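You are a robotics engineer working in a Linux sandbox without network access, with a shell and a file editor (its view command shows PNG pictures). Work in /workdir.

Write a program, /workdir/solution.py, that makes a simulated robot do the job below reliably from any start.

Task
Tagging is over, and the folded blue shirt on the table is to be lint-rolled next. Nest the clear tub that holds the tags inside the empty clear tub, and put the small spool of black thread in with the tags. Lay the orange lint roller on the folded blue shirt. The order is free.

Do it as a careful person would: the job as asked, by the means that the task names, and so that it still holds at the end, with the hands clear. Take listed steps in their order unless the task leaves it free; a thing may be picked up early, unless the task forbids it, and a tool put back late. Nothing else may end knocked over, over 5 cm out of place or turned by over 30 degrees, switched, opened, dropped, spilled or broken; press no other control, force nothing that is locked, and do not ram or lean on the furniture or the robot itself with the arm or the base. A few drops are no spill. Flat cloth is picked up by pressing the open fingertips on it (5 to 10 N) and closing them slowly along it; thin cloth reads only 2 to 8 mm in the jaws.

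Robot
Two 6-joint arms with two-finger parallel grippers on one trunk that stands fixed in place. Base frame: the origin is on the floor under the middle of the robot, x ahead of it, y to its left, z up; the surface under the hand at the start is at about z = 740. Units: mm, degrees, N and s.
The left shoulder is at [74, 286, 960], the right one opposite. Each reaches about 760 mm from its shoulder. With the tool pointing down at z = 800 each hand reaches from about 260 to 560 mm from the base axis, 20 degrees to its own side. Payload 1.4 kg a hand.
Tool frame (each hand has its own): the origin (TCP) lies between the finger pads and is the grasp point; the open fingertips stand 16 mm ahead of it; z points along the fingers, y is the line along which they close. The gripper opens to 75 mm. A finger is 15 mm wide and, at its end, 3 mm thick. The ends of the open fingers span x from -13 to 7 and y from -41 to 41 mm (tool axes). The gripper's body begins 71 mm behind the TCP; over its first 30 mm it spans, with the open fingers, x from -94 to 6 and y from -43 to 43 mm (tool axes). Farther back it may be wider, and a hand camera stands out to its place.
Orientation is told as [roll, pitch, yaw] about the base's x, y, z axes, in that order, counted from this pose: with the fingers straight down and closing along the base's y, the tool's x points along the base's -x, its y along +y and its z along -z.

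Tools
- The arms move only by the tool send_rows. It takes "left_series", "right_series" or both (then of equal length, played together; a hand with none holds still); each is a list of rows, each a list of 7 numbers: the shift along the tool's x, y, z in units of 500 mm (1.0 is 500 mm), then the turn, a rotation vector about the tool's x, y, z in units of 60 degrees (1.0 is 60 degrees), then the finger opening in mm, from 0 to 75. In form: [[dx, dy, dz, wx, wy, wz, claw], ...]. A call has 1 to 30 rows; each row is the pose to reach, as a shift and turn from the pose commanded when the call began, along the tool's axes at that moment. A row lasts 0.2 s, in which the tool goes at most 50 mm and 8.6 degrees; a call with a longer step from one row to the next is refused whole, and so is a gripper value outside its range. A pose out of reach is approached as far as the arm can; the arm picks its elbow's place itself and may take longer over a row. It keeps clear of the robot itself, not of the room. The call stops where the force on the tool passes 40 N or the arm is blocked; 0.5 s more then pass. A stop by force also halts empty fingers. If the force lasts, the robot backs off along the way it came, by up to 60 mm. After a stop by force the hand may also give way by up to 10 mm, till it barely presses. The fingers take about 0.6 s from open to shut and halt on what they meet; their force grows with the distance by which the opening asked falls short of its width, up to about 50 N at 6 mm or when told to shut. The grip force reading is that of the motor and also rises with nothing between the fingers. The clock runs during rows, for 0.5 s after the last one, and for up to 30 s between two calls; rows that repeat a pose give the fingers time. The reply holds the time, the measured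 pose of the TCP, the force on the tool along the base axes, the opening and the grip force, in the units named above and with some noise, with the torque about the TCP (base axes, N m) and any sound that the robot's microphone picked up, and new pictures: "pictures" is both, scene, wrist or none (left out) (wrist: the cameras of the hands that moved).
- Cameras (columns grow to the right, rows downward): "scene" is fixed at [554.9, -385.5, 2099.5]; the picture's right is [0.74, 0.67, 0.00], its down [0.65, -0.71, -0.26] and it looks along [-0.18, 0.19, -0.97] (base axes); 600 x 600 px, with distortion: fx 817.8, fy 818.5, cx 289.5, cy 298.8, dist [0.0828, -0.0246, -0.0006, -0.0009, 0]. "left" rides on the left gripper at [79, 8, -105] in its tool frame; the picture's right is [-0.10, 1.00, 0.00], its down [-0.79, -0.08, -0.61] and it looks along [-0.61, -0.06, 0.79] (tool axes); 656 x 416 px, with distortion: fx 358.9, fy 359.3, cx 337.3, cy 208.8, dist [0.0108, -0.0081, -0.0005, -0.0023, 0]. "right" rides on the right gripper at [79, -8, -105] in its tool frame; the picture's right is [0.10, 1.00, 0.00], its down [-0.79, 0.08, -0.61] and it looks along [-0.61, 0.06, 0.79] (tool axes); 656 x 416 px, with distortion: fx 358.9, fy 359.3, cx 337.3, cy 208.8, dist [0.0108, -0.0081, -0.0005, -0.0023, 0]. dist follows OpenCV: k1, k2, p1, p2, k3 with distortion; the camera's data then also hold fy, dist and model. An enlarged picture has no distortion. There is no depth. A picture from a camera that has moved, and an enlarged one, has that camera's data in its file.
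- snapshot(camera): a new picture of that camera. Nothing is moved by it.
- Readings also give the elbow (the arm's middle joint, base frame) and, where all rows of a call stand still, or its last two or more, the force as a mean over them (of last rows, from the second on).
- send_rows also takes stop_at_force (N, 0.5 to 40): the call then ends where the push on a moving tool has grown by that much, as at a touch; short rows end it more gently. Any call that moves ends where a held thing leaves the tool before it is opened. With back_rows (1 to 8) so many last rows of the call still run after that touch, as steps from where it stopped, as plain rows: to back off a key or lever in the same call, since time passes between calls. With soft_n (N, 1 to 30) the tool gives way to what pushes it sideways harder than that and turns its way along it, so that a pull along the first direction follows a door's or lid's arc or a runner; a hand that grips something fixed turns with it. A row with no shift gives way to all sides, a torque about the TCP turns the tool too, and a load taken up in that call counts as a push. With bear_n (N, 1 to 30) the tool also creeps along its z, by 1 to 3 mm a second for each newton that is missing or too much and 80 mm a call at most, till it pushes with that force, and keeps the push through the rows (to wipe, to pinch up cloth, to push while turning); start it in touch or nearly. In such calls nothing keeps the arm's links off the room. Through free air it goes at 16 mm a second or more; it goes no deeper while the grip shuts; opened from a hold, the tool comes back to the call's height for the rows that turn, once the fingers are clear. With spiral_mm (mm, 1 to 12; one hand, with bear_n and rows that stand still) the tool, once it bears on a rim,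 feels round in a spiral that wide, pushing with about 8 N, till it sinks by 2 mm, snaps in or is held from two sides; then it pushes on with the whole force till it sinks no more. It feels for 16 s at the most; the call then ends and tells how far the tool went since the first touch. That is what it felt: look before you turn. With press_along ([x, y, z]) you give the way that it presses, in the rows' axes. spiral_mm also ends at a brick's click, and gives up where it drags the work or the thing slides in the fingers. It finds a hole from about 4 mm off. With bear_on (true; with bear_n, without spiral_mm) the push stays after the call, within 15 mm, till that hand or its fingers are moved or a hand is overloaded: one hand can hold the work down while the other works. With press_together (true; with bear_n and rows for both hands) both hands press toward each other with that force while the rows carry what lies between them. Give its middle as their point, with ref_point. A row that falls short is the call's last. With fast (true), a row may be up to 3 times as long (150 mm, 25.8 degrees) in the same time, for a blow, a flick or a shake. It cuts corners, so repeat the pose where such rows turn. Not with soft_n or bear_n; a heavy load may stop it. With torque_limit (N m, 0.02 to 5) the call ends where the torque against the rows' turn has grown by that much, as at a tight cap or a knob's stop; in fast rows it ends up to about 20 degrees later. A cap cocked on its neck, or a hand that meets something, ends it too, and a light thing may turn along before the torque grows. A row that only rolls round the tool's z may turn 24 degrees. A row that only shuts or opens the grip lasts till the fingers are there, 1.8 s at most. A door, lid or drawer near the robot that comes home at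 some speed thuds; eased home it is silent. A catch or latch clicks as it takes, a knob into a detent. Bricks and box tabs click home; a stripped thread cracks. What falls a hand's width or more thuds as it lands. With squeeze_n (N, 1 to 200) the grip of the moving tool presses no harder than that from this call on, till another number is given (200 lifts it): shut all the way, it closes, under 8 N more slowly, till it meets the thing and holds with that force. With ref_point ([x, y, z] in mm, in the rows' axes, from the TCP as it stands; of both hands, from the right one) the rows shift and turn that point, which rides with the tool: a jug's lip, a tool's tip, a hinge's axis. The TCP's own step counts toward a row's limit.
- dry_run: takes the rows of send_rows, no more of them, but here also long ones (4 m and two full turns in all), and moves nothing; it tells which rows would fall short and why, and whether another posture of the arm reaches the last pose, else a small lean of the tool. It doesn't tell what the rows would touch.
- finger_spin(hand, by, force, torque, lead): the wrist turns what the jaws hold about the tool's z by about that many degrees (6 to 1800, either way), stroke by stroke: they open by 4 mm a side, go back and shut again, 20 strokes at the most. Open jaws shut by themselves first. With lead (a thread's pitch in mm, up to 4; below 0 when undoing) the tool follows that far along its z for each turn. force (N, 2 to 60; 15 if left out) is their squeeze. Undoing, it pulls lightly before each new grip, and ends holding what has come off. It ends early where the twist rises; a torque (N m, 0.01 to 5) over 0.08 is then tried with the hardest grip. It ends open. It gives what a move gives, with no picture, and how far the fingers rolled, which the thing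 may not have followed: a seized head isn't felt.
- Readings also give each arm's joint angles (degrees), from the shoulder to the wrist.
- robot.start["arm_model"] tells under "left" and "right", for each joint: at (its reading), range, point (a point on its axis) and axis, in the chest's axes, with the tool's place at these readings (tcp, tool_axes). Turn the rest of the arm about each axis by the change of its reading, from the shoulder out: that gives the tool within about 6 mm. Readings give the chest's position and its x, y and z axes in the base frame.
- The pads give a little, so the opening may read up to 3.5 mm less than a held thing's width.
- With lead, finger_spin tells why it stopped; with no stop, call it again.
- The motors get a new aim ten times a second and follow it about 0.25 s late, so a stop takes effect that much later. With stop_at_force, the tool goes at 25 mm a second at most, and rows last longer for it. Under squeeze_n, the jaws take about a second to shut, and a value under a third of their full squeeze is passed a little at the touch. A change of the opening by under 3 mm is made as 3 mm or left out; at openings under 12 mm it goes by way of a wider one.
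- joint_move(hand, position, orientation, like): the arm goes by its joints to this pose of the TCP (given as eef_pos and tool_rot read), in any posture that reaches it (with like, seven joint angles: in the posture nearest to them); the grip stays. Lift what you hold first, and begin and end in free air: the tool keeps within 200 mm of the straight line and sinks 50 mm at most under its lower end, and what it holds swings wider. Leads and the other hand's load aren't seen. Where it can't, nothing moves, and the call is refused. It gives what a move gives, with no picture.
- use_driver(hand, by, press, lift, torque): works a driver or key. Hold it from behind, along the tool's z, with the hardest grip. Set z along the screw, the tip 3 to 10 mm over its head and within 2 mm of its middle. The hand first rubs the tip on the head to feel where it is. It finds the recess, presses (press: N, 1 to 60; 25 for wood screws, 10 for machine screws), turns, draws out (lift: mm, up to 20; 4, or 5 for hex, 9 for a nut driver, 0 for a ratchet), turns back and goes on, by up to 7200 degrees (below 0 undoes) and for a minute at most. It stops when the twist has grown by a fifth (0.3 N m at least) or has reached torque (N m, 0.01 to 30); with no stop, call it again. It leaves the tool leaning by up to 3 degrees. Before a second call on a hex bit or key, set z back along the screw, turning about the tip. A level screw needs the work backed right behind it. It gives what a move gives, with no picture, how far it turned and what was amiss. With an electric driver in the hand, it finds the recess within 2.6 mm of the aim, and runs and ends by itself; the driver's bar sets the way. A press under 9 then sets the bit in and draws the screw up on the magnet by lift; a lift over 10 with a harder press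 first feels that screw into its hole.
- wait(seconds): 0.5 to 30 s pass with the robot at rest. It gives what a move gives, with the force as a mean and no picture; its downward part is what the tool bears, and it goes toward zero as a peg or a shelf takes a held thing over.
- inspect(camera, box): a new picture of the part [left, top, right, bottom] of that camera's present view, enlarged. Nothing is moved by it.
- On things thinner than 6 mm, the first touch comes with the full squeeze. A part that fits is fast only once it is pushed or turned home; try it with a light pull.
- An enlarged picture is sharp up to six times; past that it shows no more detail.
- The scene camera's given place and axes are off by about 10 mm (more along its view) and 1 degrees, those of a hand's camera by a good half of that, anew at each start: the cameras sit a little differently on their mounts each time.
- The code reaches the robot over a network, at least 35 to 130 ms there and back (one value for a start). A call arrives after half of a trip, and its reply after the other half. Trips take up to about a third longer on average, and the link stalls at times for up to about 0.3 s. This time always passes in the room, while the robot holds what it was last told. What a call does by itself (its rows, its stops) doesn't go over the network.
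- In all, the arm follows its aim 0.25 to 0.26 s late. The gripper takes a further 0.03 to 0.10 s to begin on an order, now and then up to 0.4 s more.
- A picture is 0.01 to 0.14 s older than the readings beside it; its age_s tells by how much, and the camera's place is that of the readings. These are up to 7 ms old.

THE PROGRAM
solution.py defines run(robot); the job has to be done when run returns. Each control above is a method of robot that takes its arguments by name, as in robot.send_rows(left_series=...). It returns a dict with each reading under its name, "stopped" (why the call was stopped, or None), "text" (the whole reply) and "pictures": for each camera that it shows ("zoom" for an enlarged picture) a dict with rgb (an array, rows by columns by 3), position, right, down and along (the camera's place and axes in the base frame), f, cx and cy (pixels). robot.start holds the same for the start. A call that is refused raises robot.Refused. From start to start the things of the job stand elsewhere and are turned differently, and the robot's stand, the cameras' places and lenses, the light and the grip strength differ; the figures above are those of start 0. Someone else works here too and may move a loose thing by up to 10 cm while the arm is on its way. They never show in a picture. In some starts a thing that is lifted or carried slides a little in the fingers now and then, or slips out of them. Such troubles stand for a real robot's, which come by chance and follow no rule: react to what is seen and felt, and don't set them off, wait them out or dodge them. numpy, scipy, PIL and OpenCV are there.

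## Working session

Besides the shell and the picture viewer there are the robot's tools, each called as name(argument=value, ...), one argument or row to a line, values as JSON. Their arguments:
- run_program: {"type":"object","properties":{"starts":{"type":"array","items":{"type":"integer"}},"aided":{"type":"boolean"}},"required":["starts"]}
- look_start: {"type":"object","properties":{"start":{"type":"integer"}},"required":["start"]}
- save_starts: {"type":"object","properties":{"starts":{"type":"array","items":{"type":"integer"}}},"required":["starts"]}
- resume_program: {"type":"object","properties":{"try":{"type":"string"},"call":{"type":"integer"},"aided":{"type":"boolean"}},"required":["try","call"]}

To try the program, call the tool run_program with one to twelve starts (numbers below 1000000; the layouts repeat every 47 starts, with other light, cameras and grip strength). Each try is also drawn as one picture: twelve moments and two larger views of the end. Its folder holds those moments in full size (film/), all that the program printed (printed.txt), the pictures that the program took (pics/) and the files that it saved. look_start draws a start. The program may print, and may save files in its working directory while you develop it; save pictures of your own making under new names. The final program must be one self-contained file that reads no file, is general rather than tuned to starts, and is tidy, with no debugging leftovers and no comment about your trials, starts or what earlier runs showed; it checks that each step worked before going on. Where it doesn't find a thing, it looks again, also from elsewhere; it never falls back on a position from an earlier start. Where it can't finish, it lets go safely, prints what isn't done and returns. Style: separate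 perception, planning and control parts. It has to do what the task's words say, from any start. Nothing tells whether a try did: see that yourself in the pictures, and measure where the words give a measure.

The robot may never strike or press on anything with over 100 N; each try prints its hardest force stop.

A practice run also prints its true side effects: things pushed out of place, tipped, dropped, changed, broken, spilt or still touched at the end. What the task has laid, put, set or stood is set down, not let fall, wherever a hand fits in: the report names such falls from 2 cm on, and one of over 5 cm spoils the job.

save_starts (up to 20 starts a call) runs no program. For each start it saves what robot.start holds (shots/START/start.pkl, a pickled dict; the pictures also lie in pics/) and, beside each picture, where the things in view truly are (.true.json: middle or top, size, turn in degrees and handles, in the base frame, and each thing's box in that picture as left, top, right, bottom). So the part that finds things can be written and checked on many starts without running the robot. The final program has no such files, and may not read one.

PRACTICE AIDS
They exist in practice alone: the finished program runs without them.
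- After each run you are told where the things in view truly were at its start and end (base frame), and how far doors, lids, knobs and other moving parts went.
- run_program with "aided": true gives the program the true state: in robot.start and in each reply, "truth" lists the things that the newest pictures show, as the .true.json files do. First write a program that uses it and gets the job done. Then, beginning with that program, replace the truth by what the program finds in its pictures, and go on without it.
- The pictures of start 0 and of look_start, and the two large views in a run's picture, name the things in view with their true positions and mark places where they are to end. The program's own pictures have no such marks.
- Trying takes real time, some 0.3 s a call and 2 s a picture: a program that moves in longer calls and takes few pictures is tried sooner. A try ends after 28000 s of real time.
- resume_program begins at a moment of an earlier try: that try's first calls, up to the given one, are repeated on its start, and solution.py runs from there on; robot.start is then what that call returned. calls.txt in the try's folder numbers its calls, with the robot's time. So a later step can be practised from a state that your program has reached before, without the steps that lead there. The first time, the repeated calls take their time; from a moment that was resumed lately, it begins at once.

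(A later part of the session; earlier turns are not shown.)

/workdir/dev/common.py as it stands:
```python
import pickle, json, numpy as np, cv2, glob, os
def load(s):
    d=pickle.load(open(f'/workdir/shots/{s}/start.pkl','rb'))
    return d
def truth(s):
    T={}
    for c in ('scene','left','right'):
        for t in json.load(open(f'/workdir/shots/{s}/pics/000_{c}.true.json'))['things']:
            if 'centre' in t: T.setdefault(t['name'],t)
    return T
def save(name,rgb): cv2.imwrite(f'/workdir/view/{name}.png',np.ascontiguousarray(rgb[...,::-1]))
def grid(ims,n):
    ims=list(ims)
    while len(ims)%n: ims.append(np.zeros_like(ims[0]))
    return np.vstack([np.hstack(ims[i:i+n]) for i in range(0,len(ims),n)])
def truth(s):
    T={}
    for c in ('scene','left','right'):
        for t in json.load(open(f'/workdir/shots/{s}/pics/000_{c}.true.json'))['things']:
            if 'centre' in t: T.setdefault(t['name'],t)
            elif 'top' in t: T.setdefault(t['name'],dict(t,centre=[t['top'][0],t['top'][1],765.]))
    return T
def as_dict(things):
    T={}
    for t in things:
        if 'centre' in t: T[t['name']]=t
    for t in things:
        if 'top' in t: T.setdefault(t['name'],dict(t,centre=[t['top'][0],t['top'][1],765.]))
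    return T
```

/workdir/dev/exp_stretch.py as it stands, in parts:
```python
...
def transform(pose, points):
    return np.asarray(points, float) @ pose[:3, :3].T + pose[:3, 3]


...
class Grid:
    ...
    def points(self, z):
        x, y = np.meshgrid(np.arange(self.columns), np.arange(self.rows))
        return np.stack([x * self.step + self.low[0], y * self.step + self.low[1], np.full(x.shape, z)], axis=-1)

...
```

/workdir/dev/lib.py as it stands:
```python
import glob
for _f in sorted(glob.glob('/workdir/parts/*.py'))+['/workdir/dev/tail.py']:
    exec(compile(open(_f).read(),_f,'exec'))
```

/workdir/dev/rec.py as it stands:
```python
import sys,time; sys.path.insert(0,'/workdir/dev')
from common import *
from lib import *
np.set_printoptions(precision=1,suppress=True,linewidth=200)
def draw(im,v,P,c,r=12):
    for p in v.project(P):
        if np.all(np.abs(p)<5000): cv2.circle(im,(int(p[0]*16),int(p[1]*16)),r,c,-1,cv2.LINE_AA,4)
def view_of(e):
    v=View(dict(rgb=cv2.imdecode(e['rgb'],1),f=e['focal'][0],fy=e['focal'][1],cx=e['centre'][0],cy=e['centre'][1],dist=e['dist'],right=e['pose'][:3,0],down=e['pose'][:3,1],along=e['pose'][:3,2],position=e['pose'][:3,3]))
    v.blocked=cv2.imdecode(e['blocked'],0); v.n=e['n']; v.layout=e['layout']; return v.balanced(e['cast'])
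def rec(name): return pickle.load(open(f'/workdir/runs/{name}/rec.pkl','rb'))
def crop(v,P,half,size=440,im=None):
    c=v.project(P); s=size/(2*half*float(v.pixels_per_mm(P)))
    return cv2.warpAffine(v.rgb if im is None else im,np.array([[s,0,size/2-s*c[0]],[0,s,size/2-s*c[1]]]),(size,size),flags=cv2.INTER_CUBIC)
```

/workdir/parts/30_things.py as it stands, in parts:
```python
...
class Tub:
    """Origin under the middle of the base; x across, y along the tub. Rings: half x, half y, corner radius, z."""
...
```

```bash
cd /workdir/dev; cat > t93.py <<'EOF'
from rec import *
ims=[]
st,calls,LOG=rec('029_start152')
for e in LOG:
    if e['kind']=='layout': L=e['layout']
    if e['kind']=='look' and e['n'] in (55,59,67,72):
        v=view_of(e); im=v.rgb.copy()
        if e['n']<60: draw(im,v,transform(L['tag tub'],Tub.DENSE_EDGES.points[:400:4]),(255,0,0),18)
        cv2.putText(im,'%d'%(e['n']),(10,25),0,.6,(255,255,255),2); ims.append(im)
save('a',grid(ims,2))
EOF
python3 t93.py; sed -n 1,36p ../runs/029_start152/log.txt | cut -c1-170
```

```text
@11 height [400.0 172.5 740.0] 0.96 0.90 737.8 0.87
@11 height [370.7 -178.1 728.0] 0.95 0.71 728.9 0.72
@11 platform [5.2 8.8] 0.25 0.77 1.00 59
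@11 tubs (((empty tub) [399.0 175.0] 0.96 0.92) ((tag tub) [371.5 -178.0] 0.95 0.71) ((empty tub tag tub) [372.0 -178.0] 0.88 0.69) ((empty tub) [246.0 -684.5] 0.93 0.25)
@11 spool (([334.4 -310.0 761.2] True 1.07) ([383.5 -230.9 769.2] True 0.48) ([381.9 -144.8 762.0] False 0.48))
@11 roller ([634.7 -225.7] 0.90 0.29)
@11 look left 0.86 [-4.6 -8.6 4.2] 2.65 left 0.19 1
@11 look right 0.81 [-1.8 1.6 2.3] 5.6 left 0.29 1
@11 layout {empty tub: [394.5 164.5 740.0], tag tub: [365.5 -188.4 740.0], spool: [327.8 -320.2 761.2], roller: [628.5 -237.2 740.0], shirt: [461.6 -520.7]} (False False 
@11 plan spool right Move False 0.00 28.0 tilt 0.00 [331.4 -310.0 767.2] [371.5 -178.0 769.2] (843.0 844.0 844.0)
@15 look right 0.78 [-0.5 -2.8 0.6] 0.33 left 1.26 2
@15 confirm spool [1.2 1.8 0.0] 0.00 0.90 1.00
@15 sight 69.2 [0.2 0.0 -0.5]
@19 look right 0.71 [0.2 -1.0 0.4] 0.35 left 0.59 3
@19 confirm spool [0.0 -0.3 0.0] 0.05 0.87 1.00
@19 sight 63.8 [-0.0 -0.0 0.0]
@21   move [-1.0 -0.1 0.4] 0.62
@22   move [-0.8 -0.6 -1.1] 0.21
@23 gap 24.8 (-2.90 -0.80 2.10)
@24 gap 24.8 (1.30 0.50 -1.50)
@26 look right 0.58 [-0.1 0.3 -2.3] 0.70 left 1.66 3
@27 gap 24.8 (-3.8 -1.70 -0.20)
@27 lookout [-30.0 0.0 12.0]
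@31 look right 0.92 [1.2 -3.2 1.0] 0.31 left 1.84 3
@31 confirm tag tub [-0.1 3.0 0.0] 0.50 0.94 0.69
@31 sight 63.7 [-0.1 -0.0 0.1]
@32 gap 24.8 (-1.20 -0.30 1.30)
@33   move [-1.3 -0.6 -0.8] 0.49
@34 down [-1.8 0.1 -1.5] 25.0 (0.50 0.50 2.70)
@47 tubs (((empty tub) [399.0 175.0] 0.95 0.92) ((tag tub) [371.5 -177.0] 0.95 0.69) ((empty tub tag tub) [372.0 -177.0] 0.88 0.71) ((empty tub) [246.0 -683.5] 0.93 0.25)
@47 spool (([371.9 -176.6 769.2] True 1.07) ([370.5 -176.7 762.0] True 1.01) ([383.6 -229.9 769.2] True 0.48))
@47 roller ([634.5 -225.7] 0.91 0.29)
@47 layout {empty tub: [394.5 164.5 740.0], tag tub: [365.5 -187.4 740.0], spool: [365.9 -187.0 769.2], roller: [628.3 -237.3 740.0], shirt: [461.6 -520.6]} (True False F
@47 plan tag tub right Nesting False 1.49 5.5 tilt 27.1 [312.3 -186.6 789.6] [399.0 175.0 760.5] (821.0 828.0 866.0 866.0 866.0 866.0)
@51 look right 0.84 [-0.8 -3.2 -0.7] 0.79 left 0.50 4
@51 confirm empty tub [-0.1 -1.1 0.0] 1.00 0.96 0.62
```

View /workdir/view/a.png

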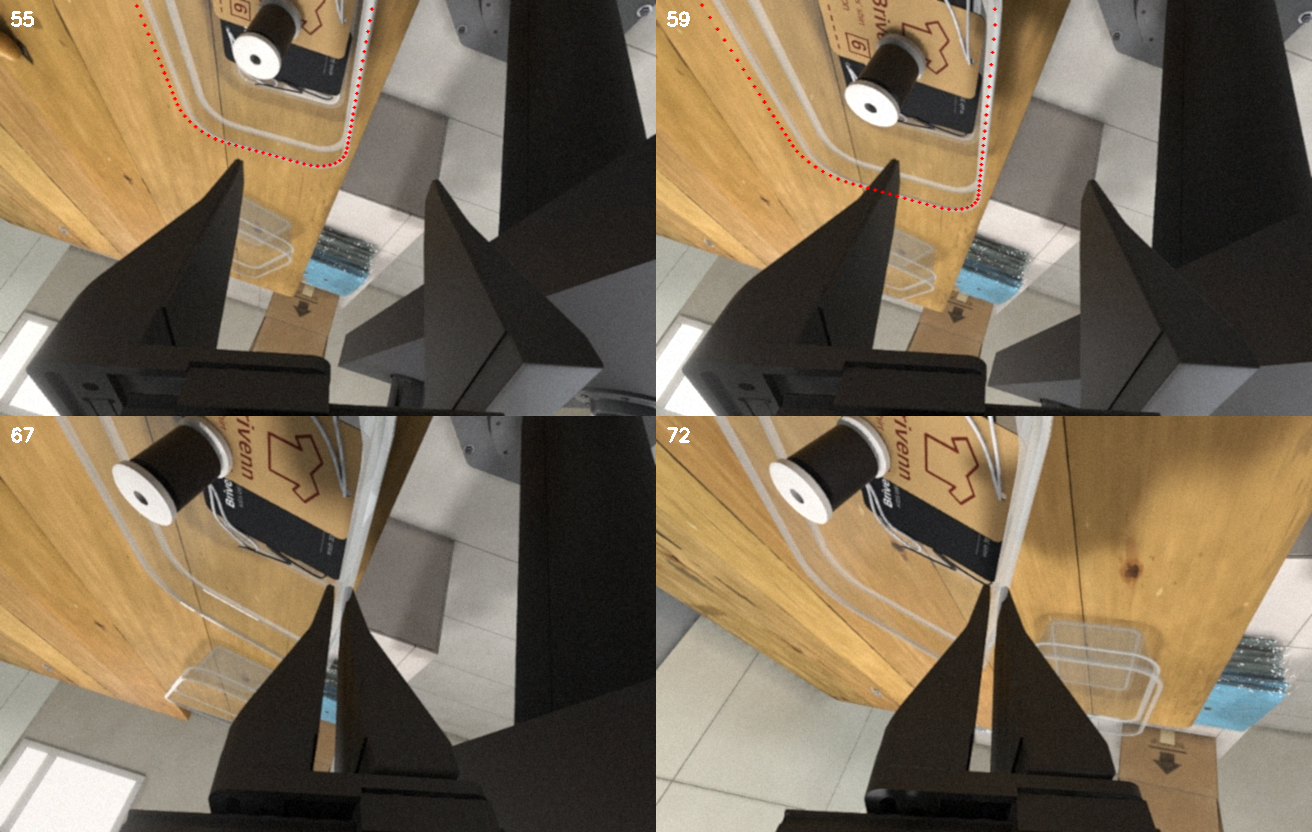

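```bash
cd /workdir; wc -l parts/*.py; cat parts/70_job.py
```

```text
   134 parts/00_head.py
   150 parts/10_camera.py
   175 parts/20_map.py
   149 parts/25_fit.py
    73 parts/28_hand.py
   516 parts/30_things.py
   195 parts/35_layout.py
   196 parts/40_kin.py
   354 parts/50_plan.py
   158 parts/60_arm.py
   528 parts/70_job.py
  2628 total


# ======================================================================================
# Control: moving one thing
# ======================================================================================

@dataclass(frozen=True)
class Step:
    words: str
    thing: str
    target: str
    goals: object       # from the layout to the poses the thing may end in, each with a cost
    test: object        # from the layout to whether the step is done

    def can_be_judged(self, layout):
        return self.thing in layout and self.target in layout

    def is_done(self, layout):
        return self.can_be_judged(layout) and self.test(layout)


STEPS = (Step("put the spool in with the tags", "spool", "tag tub", spool_goals, spool_is_with_tags),
         Step("nest the tag tub in the empty tub", "tag tub", "empty tub", tub_goals, tubs_are_nested),
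         Step("lay the lint roller on the shirt", "roller", "shirt", roller_goals, roller_is_on_shirt))
SQUEEZE = {"spool": 20.0, "tag tub": 35.0, "empty tub": 35.0, "roller": 200.0}


def attempt(action, *arguments):
    """Runs the action; tells whether it went through without trouble. A fit without a solution is trouble too."""
    try:
        action(*arguments)
    except (Trouble, np.linalg.LinAlgError) as trouble:
        print(f"Trouble: {trouble}.")
        note("TROUBLE", str(trouble))
        return False
    return True


class Move:
    """One try at a step: fetch the thing, carry it, set it down, and leave the hand empty and parked."""

    DEMANDS = (1.0, np.inf), (0.35, np.inf)     # on a plan, from strict to lax: the hand's room and the most cost

    def __init__(self, job, step, thing):
        self.job, self.step, self.thing, self.layout = job, step, thing, job.layout
        self.arm = self.plan = self.start = self.grasp = None
        self.relay = self.holding = self.low = False
        self.room = 1.0

    def _planner(self, **options):
        target = None if self.relay else self.step.target
        return Planner(self.job.calibration, self.layout, self.thing, target, room=self.room, **options)

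    def _bare_table(self, room):
        return self.job.scene.bare_table(room, transform(self.start, BODIES[self.thing]))

    def _table_goals(self):
        target = self.layout[self.step.target]
        middle = target.middle() if isinstance(target, Shirt) else target[:2, 3]
        return table_goals(self.thing, self.start, middle, self._bare_table(14.0))

    def _plans(self):
        """For each demand: direct plans first, then plans that rest the thing where a direct plan exists."""
        for room, most in self.DEMANDS:
            self.room, self.relay = room, False
            direct, goals = self._planner(), self.step.goals(self.layout)
            yield from direct.plans(self.start, goals, most)
            self.relay = True
            for plan in itertools.islice(self._planner().plans(self.start, self._table_goals(), most), 30):
                if next(direct.plans(plan.goal, goals, 0.6 * most), None):
                    yield plan

    def _look(self):
        """A tub in the fingers hides too much of the table for the arm to learn from the view."""
        hidden = "tub" in self.thing and self.arm.opening == 0.0
        return self.arm.look(None if hidden else self.job.scene.table, bodies_of(self.layout))

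    def _is_in_place(self, views, name):
        """Whether the first view that shows the thing has it where the layout does; if not, the layout is mended."""
        before = self.layout[name]
        for view in views:
            pose = confirm(view, name, self.layout)
            if pose is not None:
                self.layout[name] = pose
                return True
            found = find_things(view, grid_around(before, 260.0), [name], {} if "tub" in name else self.layout)
            if name in found and gap_between(found[name], before)[0] < 140.0:
                if cargo_of(self.layout, name):
                    found.update(find_spool(view, grid_around(found[name], 120.0), found[name]))
                note("moved", name, found[name][:3, 3] - before[:3, 3])
                self.layout.update(found)
                return False
        self._note_unseen(name)
        return True

    def _note_unseen(self, name):
        if not self.job.doubt_is_settled(name):
            raise Trouble(f"the {name} isn't seen where it was")

    def _tool(self):
        """The tool's pose for the planned grasp of the thing as it lies."""
        return self.layout[self.thing] @ self.plan.grasp.tool

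    def _choose(self):
        """Takes the best plan that hasn't failed before, and its arm."""
        self.start = self.layout[self.thing]
        self.plan = next((plan for plan in self._plans() if not self.job.has_failed(plan)), None)
        if self.plan is None:
            self.job.failed_plans.clear()
            raise Trouble(f"no arm has a way to move the {self.thing}")
        note("plan", self.thing, self.plan.hand, type(self).__name__, self.relay, self.plan.cost, self.plan.grasp.width, "tilt", np.degrees(np.arccos(min(1, -self._tool()[2, 2]))), self._tool()[:3, 3], self.plan.goal[:3, 3], [pose[2, 3].round() for pose in self.plan.path[::3]])
        if self.arm is not self.job.arms[self.plan.hand]:
            self._leave()
            self.arm = self.job.arms[self.plan.hand]

    def _hover(self, pose):
        """Swings the hand to above its grasp of the thing at that pose."""
        self.arm.swing_to(self._planner().hover(self.plan.hand, pose @ self.plan.grasp.tool))

    def _can_be_followed(self):
        start, end = self._tool(), self.plan.goal @ self.plan.grasp.tool
        path = self.plan.path[::1 + len(self.plan.path) // 20] + self.plan.path[-1:]
        return self.arm.can_follow([stand_off(start), start, *path, end, stand_off(end)])

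    def _line_up(self):
        """Goes to the stand-off, by sight; tells whether the thing still lies where the plan has it."""
        self.low = True
        for _ in range(3):
            self.arm.follow([stand_off(self._tool())], 25.0)
            if not self._is_in_place([self._look()], self.thing):
                return False
            if is_near(self.arm.pose(), stand_off(self._tool()), 7.0, 3.0):
                break
        return True

    def _approach(self):
        """Brings the open hand just before the thing, planning anew whenever that has been moved."""
        for _ in range(10):
            self._rise()
            self._choose()
            if not attempt(self._hover, self.start):
                self.job.failed_plans.append(self.plan)
                continue
            view = self._look()
            if not self.arm.is_calibrated():
                self.job.calibrate(self.arm)
            elif self._is_in_place([view], self.thing):
                if not self._can_be_followed():
                    self.job.failed_plans.append(self.plan)
                elif self._line_up():
                    return
        raise Trouble(f"the hand doesn't get to the {self.thing}")

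    def _check_grip(self):
        note("gap", self.arm.gap(), self.arm.reply[self.arm.hand + "_ft_force"])
        if not self.grasp.holds_at(self.arm.gap()):
            raise Trouble(f"the {self.thing} isn't in the fingers")

    def _take(self):
        self.start, self.grasp = self.layout[self.thing], self.plan.grasp
        self.arm.set_fingers(self.grasp.opening())
        for back, step, within in ((35.0, 18.0, 4.0), (0.0, 12.0, 2.0)):
            aim = drawn_back(self._tool(), back)
            self.arm.move_to(aim, step, within)
< truncated lines 228-261 >
...() @ inverse(grasp.tool), planner.free(goals))
            if plan is not None:
                self.grasp = grasp
                self.arm.follow(plan.path, 26.0)
                self._check_grip()
                return plan.goal, plan.path[-1]
        raise Trouble(f"the arm has no way on with the {self.thing}")

    def _glance_at(self, name):
        view = self.job.scene.glance(self.layout[name])
        block_body(view, transform(self._load(), BODIES[self.thing]))
        note("look", "scene", view=view)
        return view

    def _views_of_target(self, tool, view):
        """Views of the target tub: from beside the tool's pose over it, then from back where the load came from."""
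        target = self.step.target
        rim = transform(self.layout[target], Tub.EDGES.points)
        way = self._planner().lookout(self.arm.hand, self.grasp, tool, view, tool @ inverse(self.arm.mount()), rim)
        note("lookout", way and way[-1][:3, 3] - tool[:3, 3])
        if way and self.arm.can_follow(way):
            self.arm.follow(way, 26.0)
        yield self._look_at_load()
        yield self._glance_at(target)
        self._deliver([(self.start, 0.0)])
        yield self._glance_at(target)

    def _carry(self, view):
        """Brings the load, which the view shows, over its goal, following a tub that has been moved; gives the goal."""
        target = self.step.target
        if self.relay or target == "shirt":
            return self._deliver([(self.plan.goal, 0.0)] if self.relay else self.step.goals(self.layout))[0]
        for _ in range(3):
            goal, tool = self._deliver(self.step.goals(self.layout))
            goal_in_target = inverse(self.layout[target]) @ goal
            if self._is_in_place(self._views_of_target(tool, view), target):
                others = [(pose, cost + 5.0) for pose, cost in self.step.goals(self.layout)]
                return self._deliver([(self.layout[target] @ goal_in_target, 0.0)] + others)[0]
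        raise Trouble(f"the {target} doesn't stay in place")

    def _come_down(self, tool):
        for _ in range(2):
            self.arm.follow([raised(tool, -2.0)], 9.0)
            note("down", step_between(tool, self.arm.pose())[:3], self.arm.gap(), self.arm.reply[self.arm.hand + "_ft_force"])
            if self.arm.pose()[2, 3] < tool[2, 3] + 2.0:
                break

    def _lower_to(self, goal):
        tool = goal @ self.grasp.tool
        self.arm.move_to(raised(tool, min(self.arm.pose()[2, 3] - tool[2, 3], 42.0)), 16.0, 2.5)
        self._come_down(tool)

    def _set_down(self, goal):
        self._lower_to(goal)
        self.holding = False

    def _transport(self):
        self.arm.follow([raised(self._tool(), 32.0)], 12.0)
        self._check_grip()
        view = self._look_at_load()
        self._check_lift()
        self._set_down(self._carry(view))

    def _rise(self):
        """Draws the hand back along its fingers and up into free air."""
        if self.low:
            tool = self.arm.pose()
            self.arm.follow([stand_off(tool)], 16.0)
            hover = self._planner().hover(self.arm.hand, tool)
            self.arm.opening = WIDE_OPEN
            self.arm.follow([raised(stand_off(tool), 20.0) if hover is None else hover], 30.0)
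            self.low = False

    def _put_aside(self):
        """Sets down what the hand still holds: where it came from, or else on bare table."""
        self.relay = True
        goals = [(self.start, 0.0)] + [(pose, cost + 5.0) for pose, cost in self._table_goals()]
        self._set_down(self._deliver(goals)[0])

    def _lower_in_place(self):
        self.arm.lower(transform(self._load(), BODIES[self.thing])[:, 2].min() - TABLE_Z)

    def _let_go(self):
        for action in (self._put_aside, self._lower_in_place):
            if self.holding and self.grasp.holds_at(self.arm.gap()):
                attempt(action)
        if self.low and self.arm.opening == 0.0:
            self.layout[self.thing] = self._load()
            attempt(self.arm.set_fingers, max(self.grasp.opening(), min(self.arm.gap() + 15.0, WIDE_OPEN)))

    def _leave(self):
        if self.arm is not None:
            for action in (self._rise, self.arm.park):
                attempt(action)

    def run(self):
        try:
            self._approach()
            self._take()
            self._transport()
        except Trouble:
            self.job.failed_plans += [self.plan] if self.plan else []
            raise
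        finally:
            self._let_go()
            self._leave()


class Nesting(Move):
    """A tub is large enough for its slant in the fingers to matter, and may catch on the other's rim.

    Two easy grasps, with a rest on the table between them, are therefore liked better than an awkward one. Once the
    tubs have touched, the empty one may cling to the load; if it is gone from its place, both are put there.
    """

    DEMANDS = (1.0, 3.8), *Move.DEMANDS

    def __init__(self, job, step, thing):
        super().__init__(job, step, thing)
        self.scouts = set()
        self.touched = self.clings = False

    def _choose(self):
        """Each arm first looks at the goal with its hand empty, to learn its own error there."""
        super()._choose()
        if not self.relay and self.arm not in self.scouts and gap_between(self.start, self.plan.goal)[0] > 100.0:
            self.scouts.add(self.arm)
            if attempt(self._hover, self.plan.goal):
                view = self._look()
                if self.arm.is_calibrated():
                    self._is_in_place([view], self.step.target)
                self._choose()

    def _take(self):
        super()._take()
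        self.touched = clearance(transform(self.start, BODIES[self.thing]), self._planner().target) < 5.0

    def _views_of_target(self, tool, view):
        return itertools.islice(super()._views_of_target(tool, view), 2 if self.touched else None)

    def _note_unseen(self, name):
        self.clings = self.touched
        if not self.clings:
            super()._note_unseen(name)

    def _measure_load(self, view):
        """Mends the grasp by what the view shows of the tub; tells whether it shows it well.

        The tub is taken to have left its planned seat in the fingers only if that explains the view clearly better.
        """
        tool = self.arm.pose()
        fit = Tub.fit_held(view, tool @ inverse(self.plan.grasp.tool), tool, 4.0, 3.0)
        if fit.share < 0.85:
            swung = Tub.fit_held(view, self._load(), tool, 6.0, 27.0)
            fit = swung if swung.share > fit.share + 0.15 else fit
        change = inverse(self.plan.grasp.tool) @ inverse(fit.pose) @ self.arm.pose()  # dev
        note("held", change[:3, 3], np.degrees(turn_vector(change[:3, :3])), fit.share, fit.in_view)
        if shows_well := fit.share > 0.5:
            self.grasp = Grasp(inverse(fit.pose) @ tool, self.grasp.width)
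        return shows_well

    def _check_lift(self):
        """A tub that has swung far in the fingers at once is put back before it falls."""
        if not is_near(self.grasp.tool, self.plan.grasp.tool, 20.0, 18.0):
            self.grasp = self.plan.grasp
            super()._set_down(self.start)
            raise Trouble(f"the {self.thing} hangs badly in the fingers")

    def _is_seated(self, goal, rise, degrees):
        note("seated", step_between(goal, self._load())[:3], np.degrees(tilt_of(self._load())))
        return self._load()[2, 3] < goal[2, 3] + rise and tilt_of(self._load()) < rad(degrees)

    def _set_down(self, goal):
        """A tub that catches is lifted and lowered again. If it then is nearly in, it is left there for a new grasp."""
        tries_left = 2
        while not (self.relay or self.clings):
            if not tries_left:
                raise Trouble(f"the {self.thing} doesn't go into its seat")
            tries_left -= 1
            self._look_at_load()
            self._lower_to(goal)
            if self._measure_load(self._look()) and self._is_seated(goal, 4.5, 5.0):
                self.holding = False
                return
            if not tries_left and self._is_seated(goal, 24.0, 12.0):
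                self.arm.follow([self.arm.pose()], 9.0)
                self.holding = False
                return
            self.arm.follow([raised(self.arm.pose(), 45.0)], 12.0)
            self._check_grip()
            self.touched = True
            goal = self._carry(self._look_at_load())
        super()._set_down(goal)


class Laying(Move):
    """The roller may droop in the fingers. If its roll lands early, the grip is eased so that it can level out."""

    def _lower_to(self, goal):
        tool = goal @ self.grasp.tool
        for height in (45.0, 30.0, 20.0, 10.0, 2.0):
            aim = raised(tool, min(self.arm.pose()[2, 3] - tool[2, 3], height))
            self.arm.follow([aim], 9.0)
            note("lay", height, step_between(aim, self.arm.pose())[:3], self.arm.reply[self.arm.hand + "_ft_force"])
            if not is_near(self.arm.pose(), aim, 6.0, 3.0):
                self.arm.set_fingers(0.0, squeeze_n=5.0)
                break
        self._come_down(tool)


class Slide(Move):
    """Draws a thing along the table, out from under the robot's platform."""

    def _planner(self, **options):
        return SlidePlanner(self.job.calibration, self.layout, self.thing, None, **options)

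    def _plans(self):
        planner, home = self._planner(), self.job.homes.setdefault(self.thing, self.start)
        return planner.plans(self.start, nearby_goals(self.thing, home, planner.platform, self._bare_table(0.0)))

    def _transport(self):
        """The thing lags in the fingers, so the last bit is slid by sight."""
        self.holding = False
        self.arm.follow(self.plan.path, 10.0)
        for _ in range(3):
            self._check_grip()
            self.layout[self.thing] = self._load()
            pose = confirm(self._look(), self.thing, self.layout)
            if pose is None or is_near(pose, self.plan.goal, 2.0, 1.5):
                break
            self.arm.move_to(self.plan.goal @ inverse(pose) @ self.arm.pose(), 6.0, 2.0)


# ======================================================================================
# Control: the job
# ======================================================================================

class Job:
    """Surveys the table, makes a move that is still needed, and surveys again till all is seen to be done."""

    TRIES = 9

    def __init__(self, robot):
        self.robot = robot
        self.calibration = Calibration({hand: Kinematics(robot.start, hand) for hand in HANDS})
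        self.arms = {hand: Arm(robot, hand, self.calibration) for hand in HANDS}
        self.scene = SceneCamera(robot)
        self.layout, self.doubted, self.homes, self.failed_plans = {}, {}, {}, []

    def has_failed(self, plan):
        return any(plan.hand == failed.hand and is_near(plan.path[0], failed.path[0], 10.0, 7.0)
                   for failed in self.failed_plans)

    def doubt_is_settled(self, name):
        """Whether a hand failed to see the thing here before, and a survey has shown it here again since."""
        before, self.doubted[name] = self.doubted.get(name), self.layout[name]
        return before is not None and gap_between(before, self.layout[name])[0] < 8.0

    def _views_from_above(self, arm):
        """Views from poses that together cover the table on the arm's side."""
        is_bare = self.scene.bare_table(0.0)
        for bearing, distance in itertools.product(rad([-10, -45, 25]), (260.0, 400.0)):
            yaw = arm.side * bearing
            position = np.append(arm.kinematics.base + distance * np.array([np.cos(yaw), np.sin(yaw)]), 930.0)
            pose = self.calibration.base() @ tool_pose(position, yaw)
            below = pose[:3, 3] + lattice((120, 20), (120, 20), (0, 1))
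            if is_bare(below).mean() > 0.25 and attempt(arm.swing_to, pose):
                yield arm.look(self.scene.table, bodies_of(self.layout))

    def calibrate(self, arm):
        if not any(arm.is_calibrated() for _ in self._views_from_above(arm)):
            raise Trouble(f"the {arm.hand} hand's camera finds no part of the table that it knows")

    def _missing(self):
        return [name for name in THINGS if name not in self.layout]

    def _search_with(self, arm):
        views = self._views_from_above(arm)
        while self._missing() and (view := next(views, None)):
            area = grid_around(shifted(view.pose, 180.0 * unit(view.pose[:3, 2] * [1, 1, 0])), 300.0)
            self.layout.update(find_things(view, area, self._missing(), self.layout))
        attempt(arm.park)

    def survey(self):
        """Finds the things anew: with the scene camera, twice if need be, and then with the hands' cameras."""
        for arm in self.arms.values():
            attempt(arm.park)
        before, self.layout = self.layout, self.scene.survey(self.layout)
        if self.scene.base is not None and self.calibration.seen_base is None:
            self.calibration.anchor(self.scene.base)
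        for hand, arm in self.arms.items():
            if not before and not arm.is_calibrated():
                start = self.robot.start
                arm.place(View(start["pictures"][hand]), start, self.scene.table, bodies_of(self.layout))
        if self._missing():
            self.layout = {**self.layout, **self.scene.survey(before)}
        for hand in reversed(HANDS):
            self._search_with(self.arms[hand])
        note("layout", {name: pose.middle() if name == "shirt" else (inverse(self.calibration.base()) @ pose)[:3, 3] for name, pose in self.layout.items()}, [step.is_done(self.layout) for step in STEPS], view=self.scene.view, layout=self.layout)

    def undone(self):
        return [step for step in STEPS if not step.is_done(self.layout)]

    def _next_move(self, step):
        for name in (step.thing, step.target):
            if name in BODIES and Planner(self.calibration, self.layout, name, None).is_caught(self.layout[name]):
                return Slide(self, step, name)
        return {"spool": Move, "tag tub": Nesting, "roller": Laying}[step.thing](self, step, step.thing)

    def run(self):
        tries = dict.fromkeys(STEPS, 0)
        while True:
            self.survey()
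            steps = [step for step in self.undone() if step.can_be_judged(self.layout) and tries[step] < self.TRIES]
            if not steps:
                return
            step = min(steps, key=lambda step: tries[step] // 3)
            tries[step] += 1
            attempt(self._next_move(step).run)


def run(robot):
    job = Job(robot)
    try:
        job.run()
    except robot.Refused as refusal:
        print(f"The robot refused a call: {refusal}")
    for step in job.undone():
        print(f"Not done, or not seen to be done: {step.words}.")
    if not job.undone():
        print("The job is done.")
```

```bash
cd /workdir; sed -n 160,205p parts/70_job.py; echo -------; cat parts/35_layout.py
```

```text
        self.start, self.grasp = self.layout[self.thing], self.plan.grasp
        self.arm.set_fingers(self.grasp.opening())
        for back, step, within in ((35.0, 18.0, 4.0), (0.0, 12.0, 2.0)):
            aim = drawn_back(self._tool(), back)
            self.arm.move_to(aim, step, within)
            x, y, ahead = transform(inverse(self.arm.pose()), aim[:3, 3])
            if ahead > 6.0 or np.hypot(x, y) > 10.0:
                raise Trouble(f"something holds the hand off the {self.thing}")
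        self.arm.set_fingers(0.0, squeeze_n=SQUEEZE[self.thing])
        self._check_grip()
        if self.arm.gap() > self.grasp.width + self.grasp.slack:
            raise Trouble(f"the fingers have caught more than they should of the {self.thing}")
        self.holding = True
        for name in cargo_of(self.layout, self.thing):
            del self.layout[name]

    def _load(self):
        """The pose of the thing in the fingers."""
        return self.arm.pose() @ inverse(self.grasp.tool)

    def _measure_load(self, view):
        """A small thing is taken to sit in the fingers as planned."""

    def _check_lift(self):
        """For a small thing the opening tells all."""

    def _look_at_load(self):
        self.layout[self.thing] = self._load()
        view = self._look()
        self._measure_load(view)
        self.layout[self.thing] = self._load()
        block_body(view, transform(self._load(), BODIES[self.thing]))
        return view

    def _deliver(self, goals):
        """Carries the thing to above the best of the goals; gives that goal and the tool's pose over it."""
        for margin, grasp in itertools.product((1.5, -10.0), (self.grasp, self.plan.grasp)):
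            planner = self._planner(least_margin=margin)
            plan = planner.delivery(self.arm.hand, grasp, self.arm.pose() @ inverse(grasp.tool), planner.free(goals))
            if plan is not None:
                self.grasp = grasp
                self.arm.follow(plan.path, 26.0)
                self._check_grip()
                return plan.goal, plan.path[-1]
        raise Trouble(f"the arm has no way on with the {self.thing}")

-------


# ======================================================================================
# Perception: the layout, a dict from each thing's name to its pose (for the shirt, its outline)
# ======================================================================================

WORK_AREA = Grid([30.0, -820.0], [980.0, 780.0], 2.0)
BODIES = {"tag tub": Tub.body(), "empty tub": Tub.body(), "spool": Spool.body(), "roller": Roller.body()}


def bodies_of(layout):
    return [transform(pose, BODIES[name]) for name, pose in layout.items() if name in BODIES]


def grid_around(pose, half):
    return Grid(pose[:2, 3] - half, pose[:2, 3] + half, 2.0)


def best_fit(fits, least):
    good = [fit for fit in fits if fit.share > least and fit.in_view > 0.3]
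    return max(good, key=lambda fit: fit.share, default=None)


def find_level_tubs(view, grid):
    """The tubs that stand level, singly or nested, and how well the picture bears out the one with the tags."""
    found, fits, share = {}, [], 0.0
    for pose in Tub.places(view, grid):
        single = Tub.fit(view, pose, 20.0)
        if Tub.dark_share(view, single.pose) < 0.08:
            fits.append((single, {"empty tub": single.pose}))
        else:
            nest = Tub.match(view, pose, 20.0, (0.0, Tub.NESTED_RISE))
            fits += [(single, {"tag tub": single.pose}),
                     (nest, {"empty tub": nest.pose, "tag tub": raised(nest.pose, Tub.NESTED_RISE)})]
    note("tubs", [(list(tubs), fit.pose[:2, 3], fit.share, fit.in_view) for fit, tubs in fits if fit.share > 0.7])
    fits = [(fit, tubs) for fit, tubs in fits if fit.share > max(0.8, 1.0 - 0.3 * fit.in_view) and fit.in_view > 0.35]
    nest_bonus = 0.04 * (grid is WORK_AREA and all("tag tub" in tubs for _, tubs in fits))
    for fit, tubs in sorted(fits, key=lambda item: -item[0].share - nest_bonus * len(item[1])):
        if all(gap_between(fit.pose, pose)[0] > 110.0 for pose in found.values()) and not set(tubs) & set(found):
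            found.update(tubs)
            share = fit.share if "tag tub" in tubs else share
    return found, share


def find_tubs(view, grid, before):
    """Both tubs. Unless they plainly stand apart, a tag tub that lies askew is looked for as well."""
    found, share = find_level_tubs(view, grid)
    likely, nested = {**before, **found}, len(found) == 2 and tubs_are_nested(found)
    if not {"tag tub", "empty tub"} <= set(likely) or (len(found) == 2 and share > 0.85 and not nested):
        return found
    guesses = [levelled(likely["tag tub"])]
    if not nested:
        guesses += [pose for pose in Tub.places(view, grid) if Tub.dark_share(view, pose) > 0.08]
    upper, lower = Tub.fit_pair(view, guesses, likely["empty tub"], 38.0)
    note("pair", upper.pose[:3, 3], np.degrees(tilt_of(upper.pose)), upper.share, upper.in_view, lower.pose[:2, 3], lower.share, lower.in_view)
    if nested and (upper.share < share + 0.07 or upper.pose[2, 3] < TABLE_Z + Tub.NESTED_RISE + 6.0):
        return found
    if upper.share > max(share + 0.04, 0.78) and upper.in_view > 0.35 and Tub.dark_share(view, upper.pose) > 0.08:
        found["tag tub"] = upper.pose
        if lower.share > 0.75:
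            found["empty tub"] = lower.pose
    return found


def is_inside(spool, tub):
    x, y, _ = transform(inverse(tub), spool[:3, 3])
    return rounded_distance(x, y, *Tub.FLANGE_IN[:3]) < -6.0


def seen_through(view, tub, spool):
    """The spool's pose; if the view shows it within the tub's outline, moved along the line of sight onto the tags."""
    eye, place = transform(inverse(tub), [view.pose[:3, 3], spool[:3, 3]])
    share = (Tub.TAGS_Z + Spool.RADIUS - place[2]) / (eye[2] - place[2])
    on_tags = shifted(spool, share * (view.pose[:3, 3] - spool[:3, 3]))
    return on_tags if is_inside(on_tags, tub) else spool


def find_spool(view, grid, tub):
    """On the table, or on the tags in the tub."""
    fits = Spool.search(view, grid)
    if tub is not None:
        floor = tub @ flat_pose(0.0, 0.0, 0.0, Tub.TAGS_Z - TABLE_Z)
        inside = [Fit(floor @ fit.pose, fit.share, fit.in_view)
                  for fit in Spool.search(view.in_frame(floor), grid_around(np.eye(4), 120.0))]
        fits = [Fit(seen_through(view, tub, fit.pose), fit.share - 0.05, fit.in_view) for fit in fits]
        fits += [fit for fit in inside if is_inside(fit.pose, tub)]
    note("spool", [(fit.pose[:3, 3], Spool.stands(fit.pose), fit.share) for fit in sorted(fits, key=lambda fit: -fit.share)[:3]])
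    fit = best_fit(fits, 0.66)
    return {"spool": fit.pose} if fit else {}


def find_roller(view, grid):
    fit = best_fit([fit for fit in Roller.search(view, grid) if Roller.handle_evidence(view, fit.pose) > 0.13], 0.62)
    note("roller", fit and (fit.pose[:2, 3], fit.share, Roller.handle_evidence(view, fit.pose)))
    return {"roller": fit.pose} if fit else {}


def find_things(view, grid, names, before):
    """Those of the named things that the view shows within the grid; `before` is the layout as last known."""
    found = find_tubs(view, grid, before) if {"tag tub", "empty tub"} & set(names) else {}
    if "spool" in names:
        found.update(find_spool(view, grid, {**before, **found}.get("tag tub")))
    if "roller" in names:
        found.update(find_roller(view, grid))
    if "shirt" in names:
        found["shirt"] = Shirt.search(view, grid, found.get("roller"))
    return {name: pose for name, pose in found.items() if pose is not None}


def across_sight(view, name, known, seen):
    """The seen pose without its shift along the line of sight, which an error in the camera's height makes large."""
    points = transform(seen, BODIES[name])
    shown = view.sees(view.project(points))
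    sight = unit(np.average(points, axis=0, weights=shown + 0.01) - view.pose[:3, 3])
    note("sight", np.degrees(np.arcsin(-sight[2])), (seen - known)[:3, 3] @ sight * sight)
    return shifted(seen, (known - seen)[:3, 3] @ sight * sight * [1.0, 1.0, 0.0])


def confirm(view, name, layout):
    """The thing's exact pose if a hand's view shows it about where the layout has it, else None."""
    pose, (kind, least) = layout[name], {"spool": (Spool, 0.55), "roller": (Roller, 0.55)}.get(name, (Tub, 0.8))
    if name == "tag tub" and Tub.is_askew(pose) and "empty tub" in layout:
        fit = Tub.fit_pair(view, [pose], layout["empty tub"], 9.0)[0]
    else:
        fit = kind.fit(view, pose, 12.0)
    note("confirm", name, (inverse(pose) @ fit.pose)[:3, 3], np.degrees(gap_between(pose, fit.pose)[1]), fit.share, fit.in_view)
    if kind is not Roller:
        least -= 0.12 * is_near(fit.pose, pose, 4.0, 2.0)
        return across_sight(view, name, pose, fit.pose) if fit.share > least and fit.in_view > 0.2 else None
    note("handle", Roller.handle_evidence(view, pose))
    if fit.share > least and fit.in_view > 0.6:
        return shifted(pose, fit.pose[:3, 3] - pose[:3, 3])
    return pose if Roller.frame_shows(view, pose) else None


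def tubs_are_nested(layout):
    x, y, z = transform(inverse(layout["empty tub"]), layout["tag tub"][:3, 3])
    return np.hypot(x, y) < 8.0 and z < Tub.NESTED_RISE + 5.0 and tilt_of(layout["tag tub"]) < rad(5)


def spool_is_with_tags(layout):
    return is_inside(layout["spool"], layout["tag tub"])


def roller_is_on_shirt(layout):
    return layout["shirt"].depth_of(transform(layout["roller"], Roller.FEET)).min() > 5.0


class SceneCamera:
    """The fixed camera. Its first survey sets the map that all poses refer to."""

    PART = 0.35

    def __init__(self, robot):
        self.robot, self.lens = robot, View(robot.start["pictures"]["scene"])
        self.size = np.array([self.lens.width, self.lens.height])
        self.view = self.cast = self.table = self.base = None

    def _enlarged(self, corner):
        """A part of the picture; its upper left corner is given in shares of the whole."""
        corner = np.clip(corner, 0.0, 1.0 - self.PART)
        box = np.rint([corner * self.size, (corner + self.PART) * self.size]).astype(int)
        return self.robot.inspect(camera="scene", box=box.ravel().tolist())["pictures"]["zoom"]

    def glance(self, pose):
        """An enlarged view of what lies round this pose."""
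        view = View(self._enlarged(self.lens.project(pose[:3, 3], self.view.pose) / self.size - self.PART / 2))
        view.pose = self.view.pose
        return view.balanced(self.cast)

    def survey(self, before):
        """The layout as the whole picture, enlarged part by part, shows it; `before` is the layout as last known."""
        corners = itertools.product(np.linspace(0.0, 1.0 - self.PART, 3), repeat=2)
        view = stitch([self._enlarged(corner) for corner in corners])
        if self.view is None:
            self.cast = colour_cast(view)
            heights = (Tub.seeming_height(view, pose) for pose in Tub.places(view.balanced(self.cast), WORK_AREA))
            heights = list(itertools.islice(filter(None, heights), 2)) or [TABLE_Z]
            view.pose = raised(view.pose, TABLE_Z - np.mean(heights))
            self.base = Platform.search(view)
        else:
            view.balanced(self.cast).pose = self.view.pose
        layout = find_things(view, WORK_AREA, THINGS, before)
        self.view, self.table = view, TableMap(view, bodies_of(layout))
        return layout

    def bare_table(self, room, lifted=np.zeros((0, 3))):
        """A test of which points lie over bare table, with that much room, once the body `lifted` is gone."""
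        bare = wood_mask(self.view).astype(np.uint8)
        gone = np.zeros_like(bare)
        fill_hull(self.view, gone, lifted)
        bare, seen = WORK_AREA.render(self.view, bare | cv2.dilate(gone, disc(6)), TABLE_Z)
        bare = cv2.morphologyEx(bare * seen, cv2.MORPH_CLOSE, disc(2))
        bare = cv2.erode(bare, disc(room / WORK_AREA.step), borderValue=0)
        return lambda points: sample(bare, WORK_AREA.cells(points)) > 0
```

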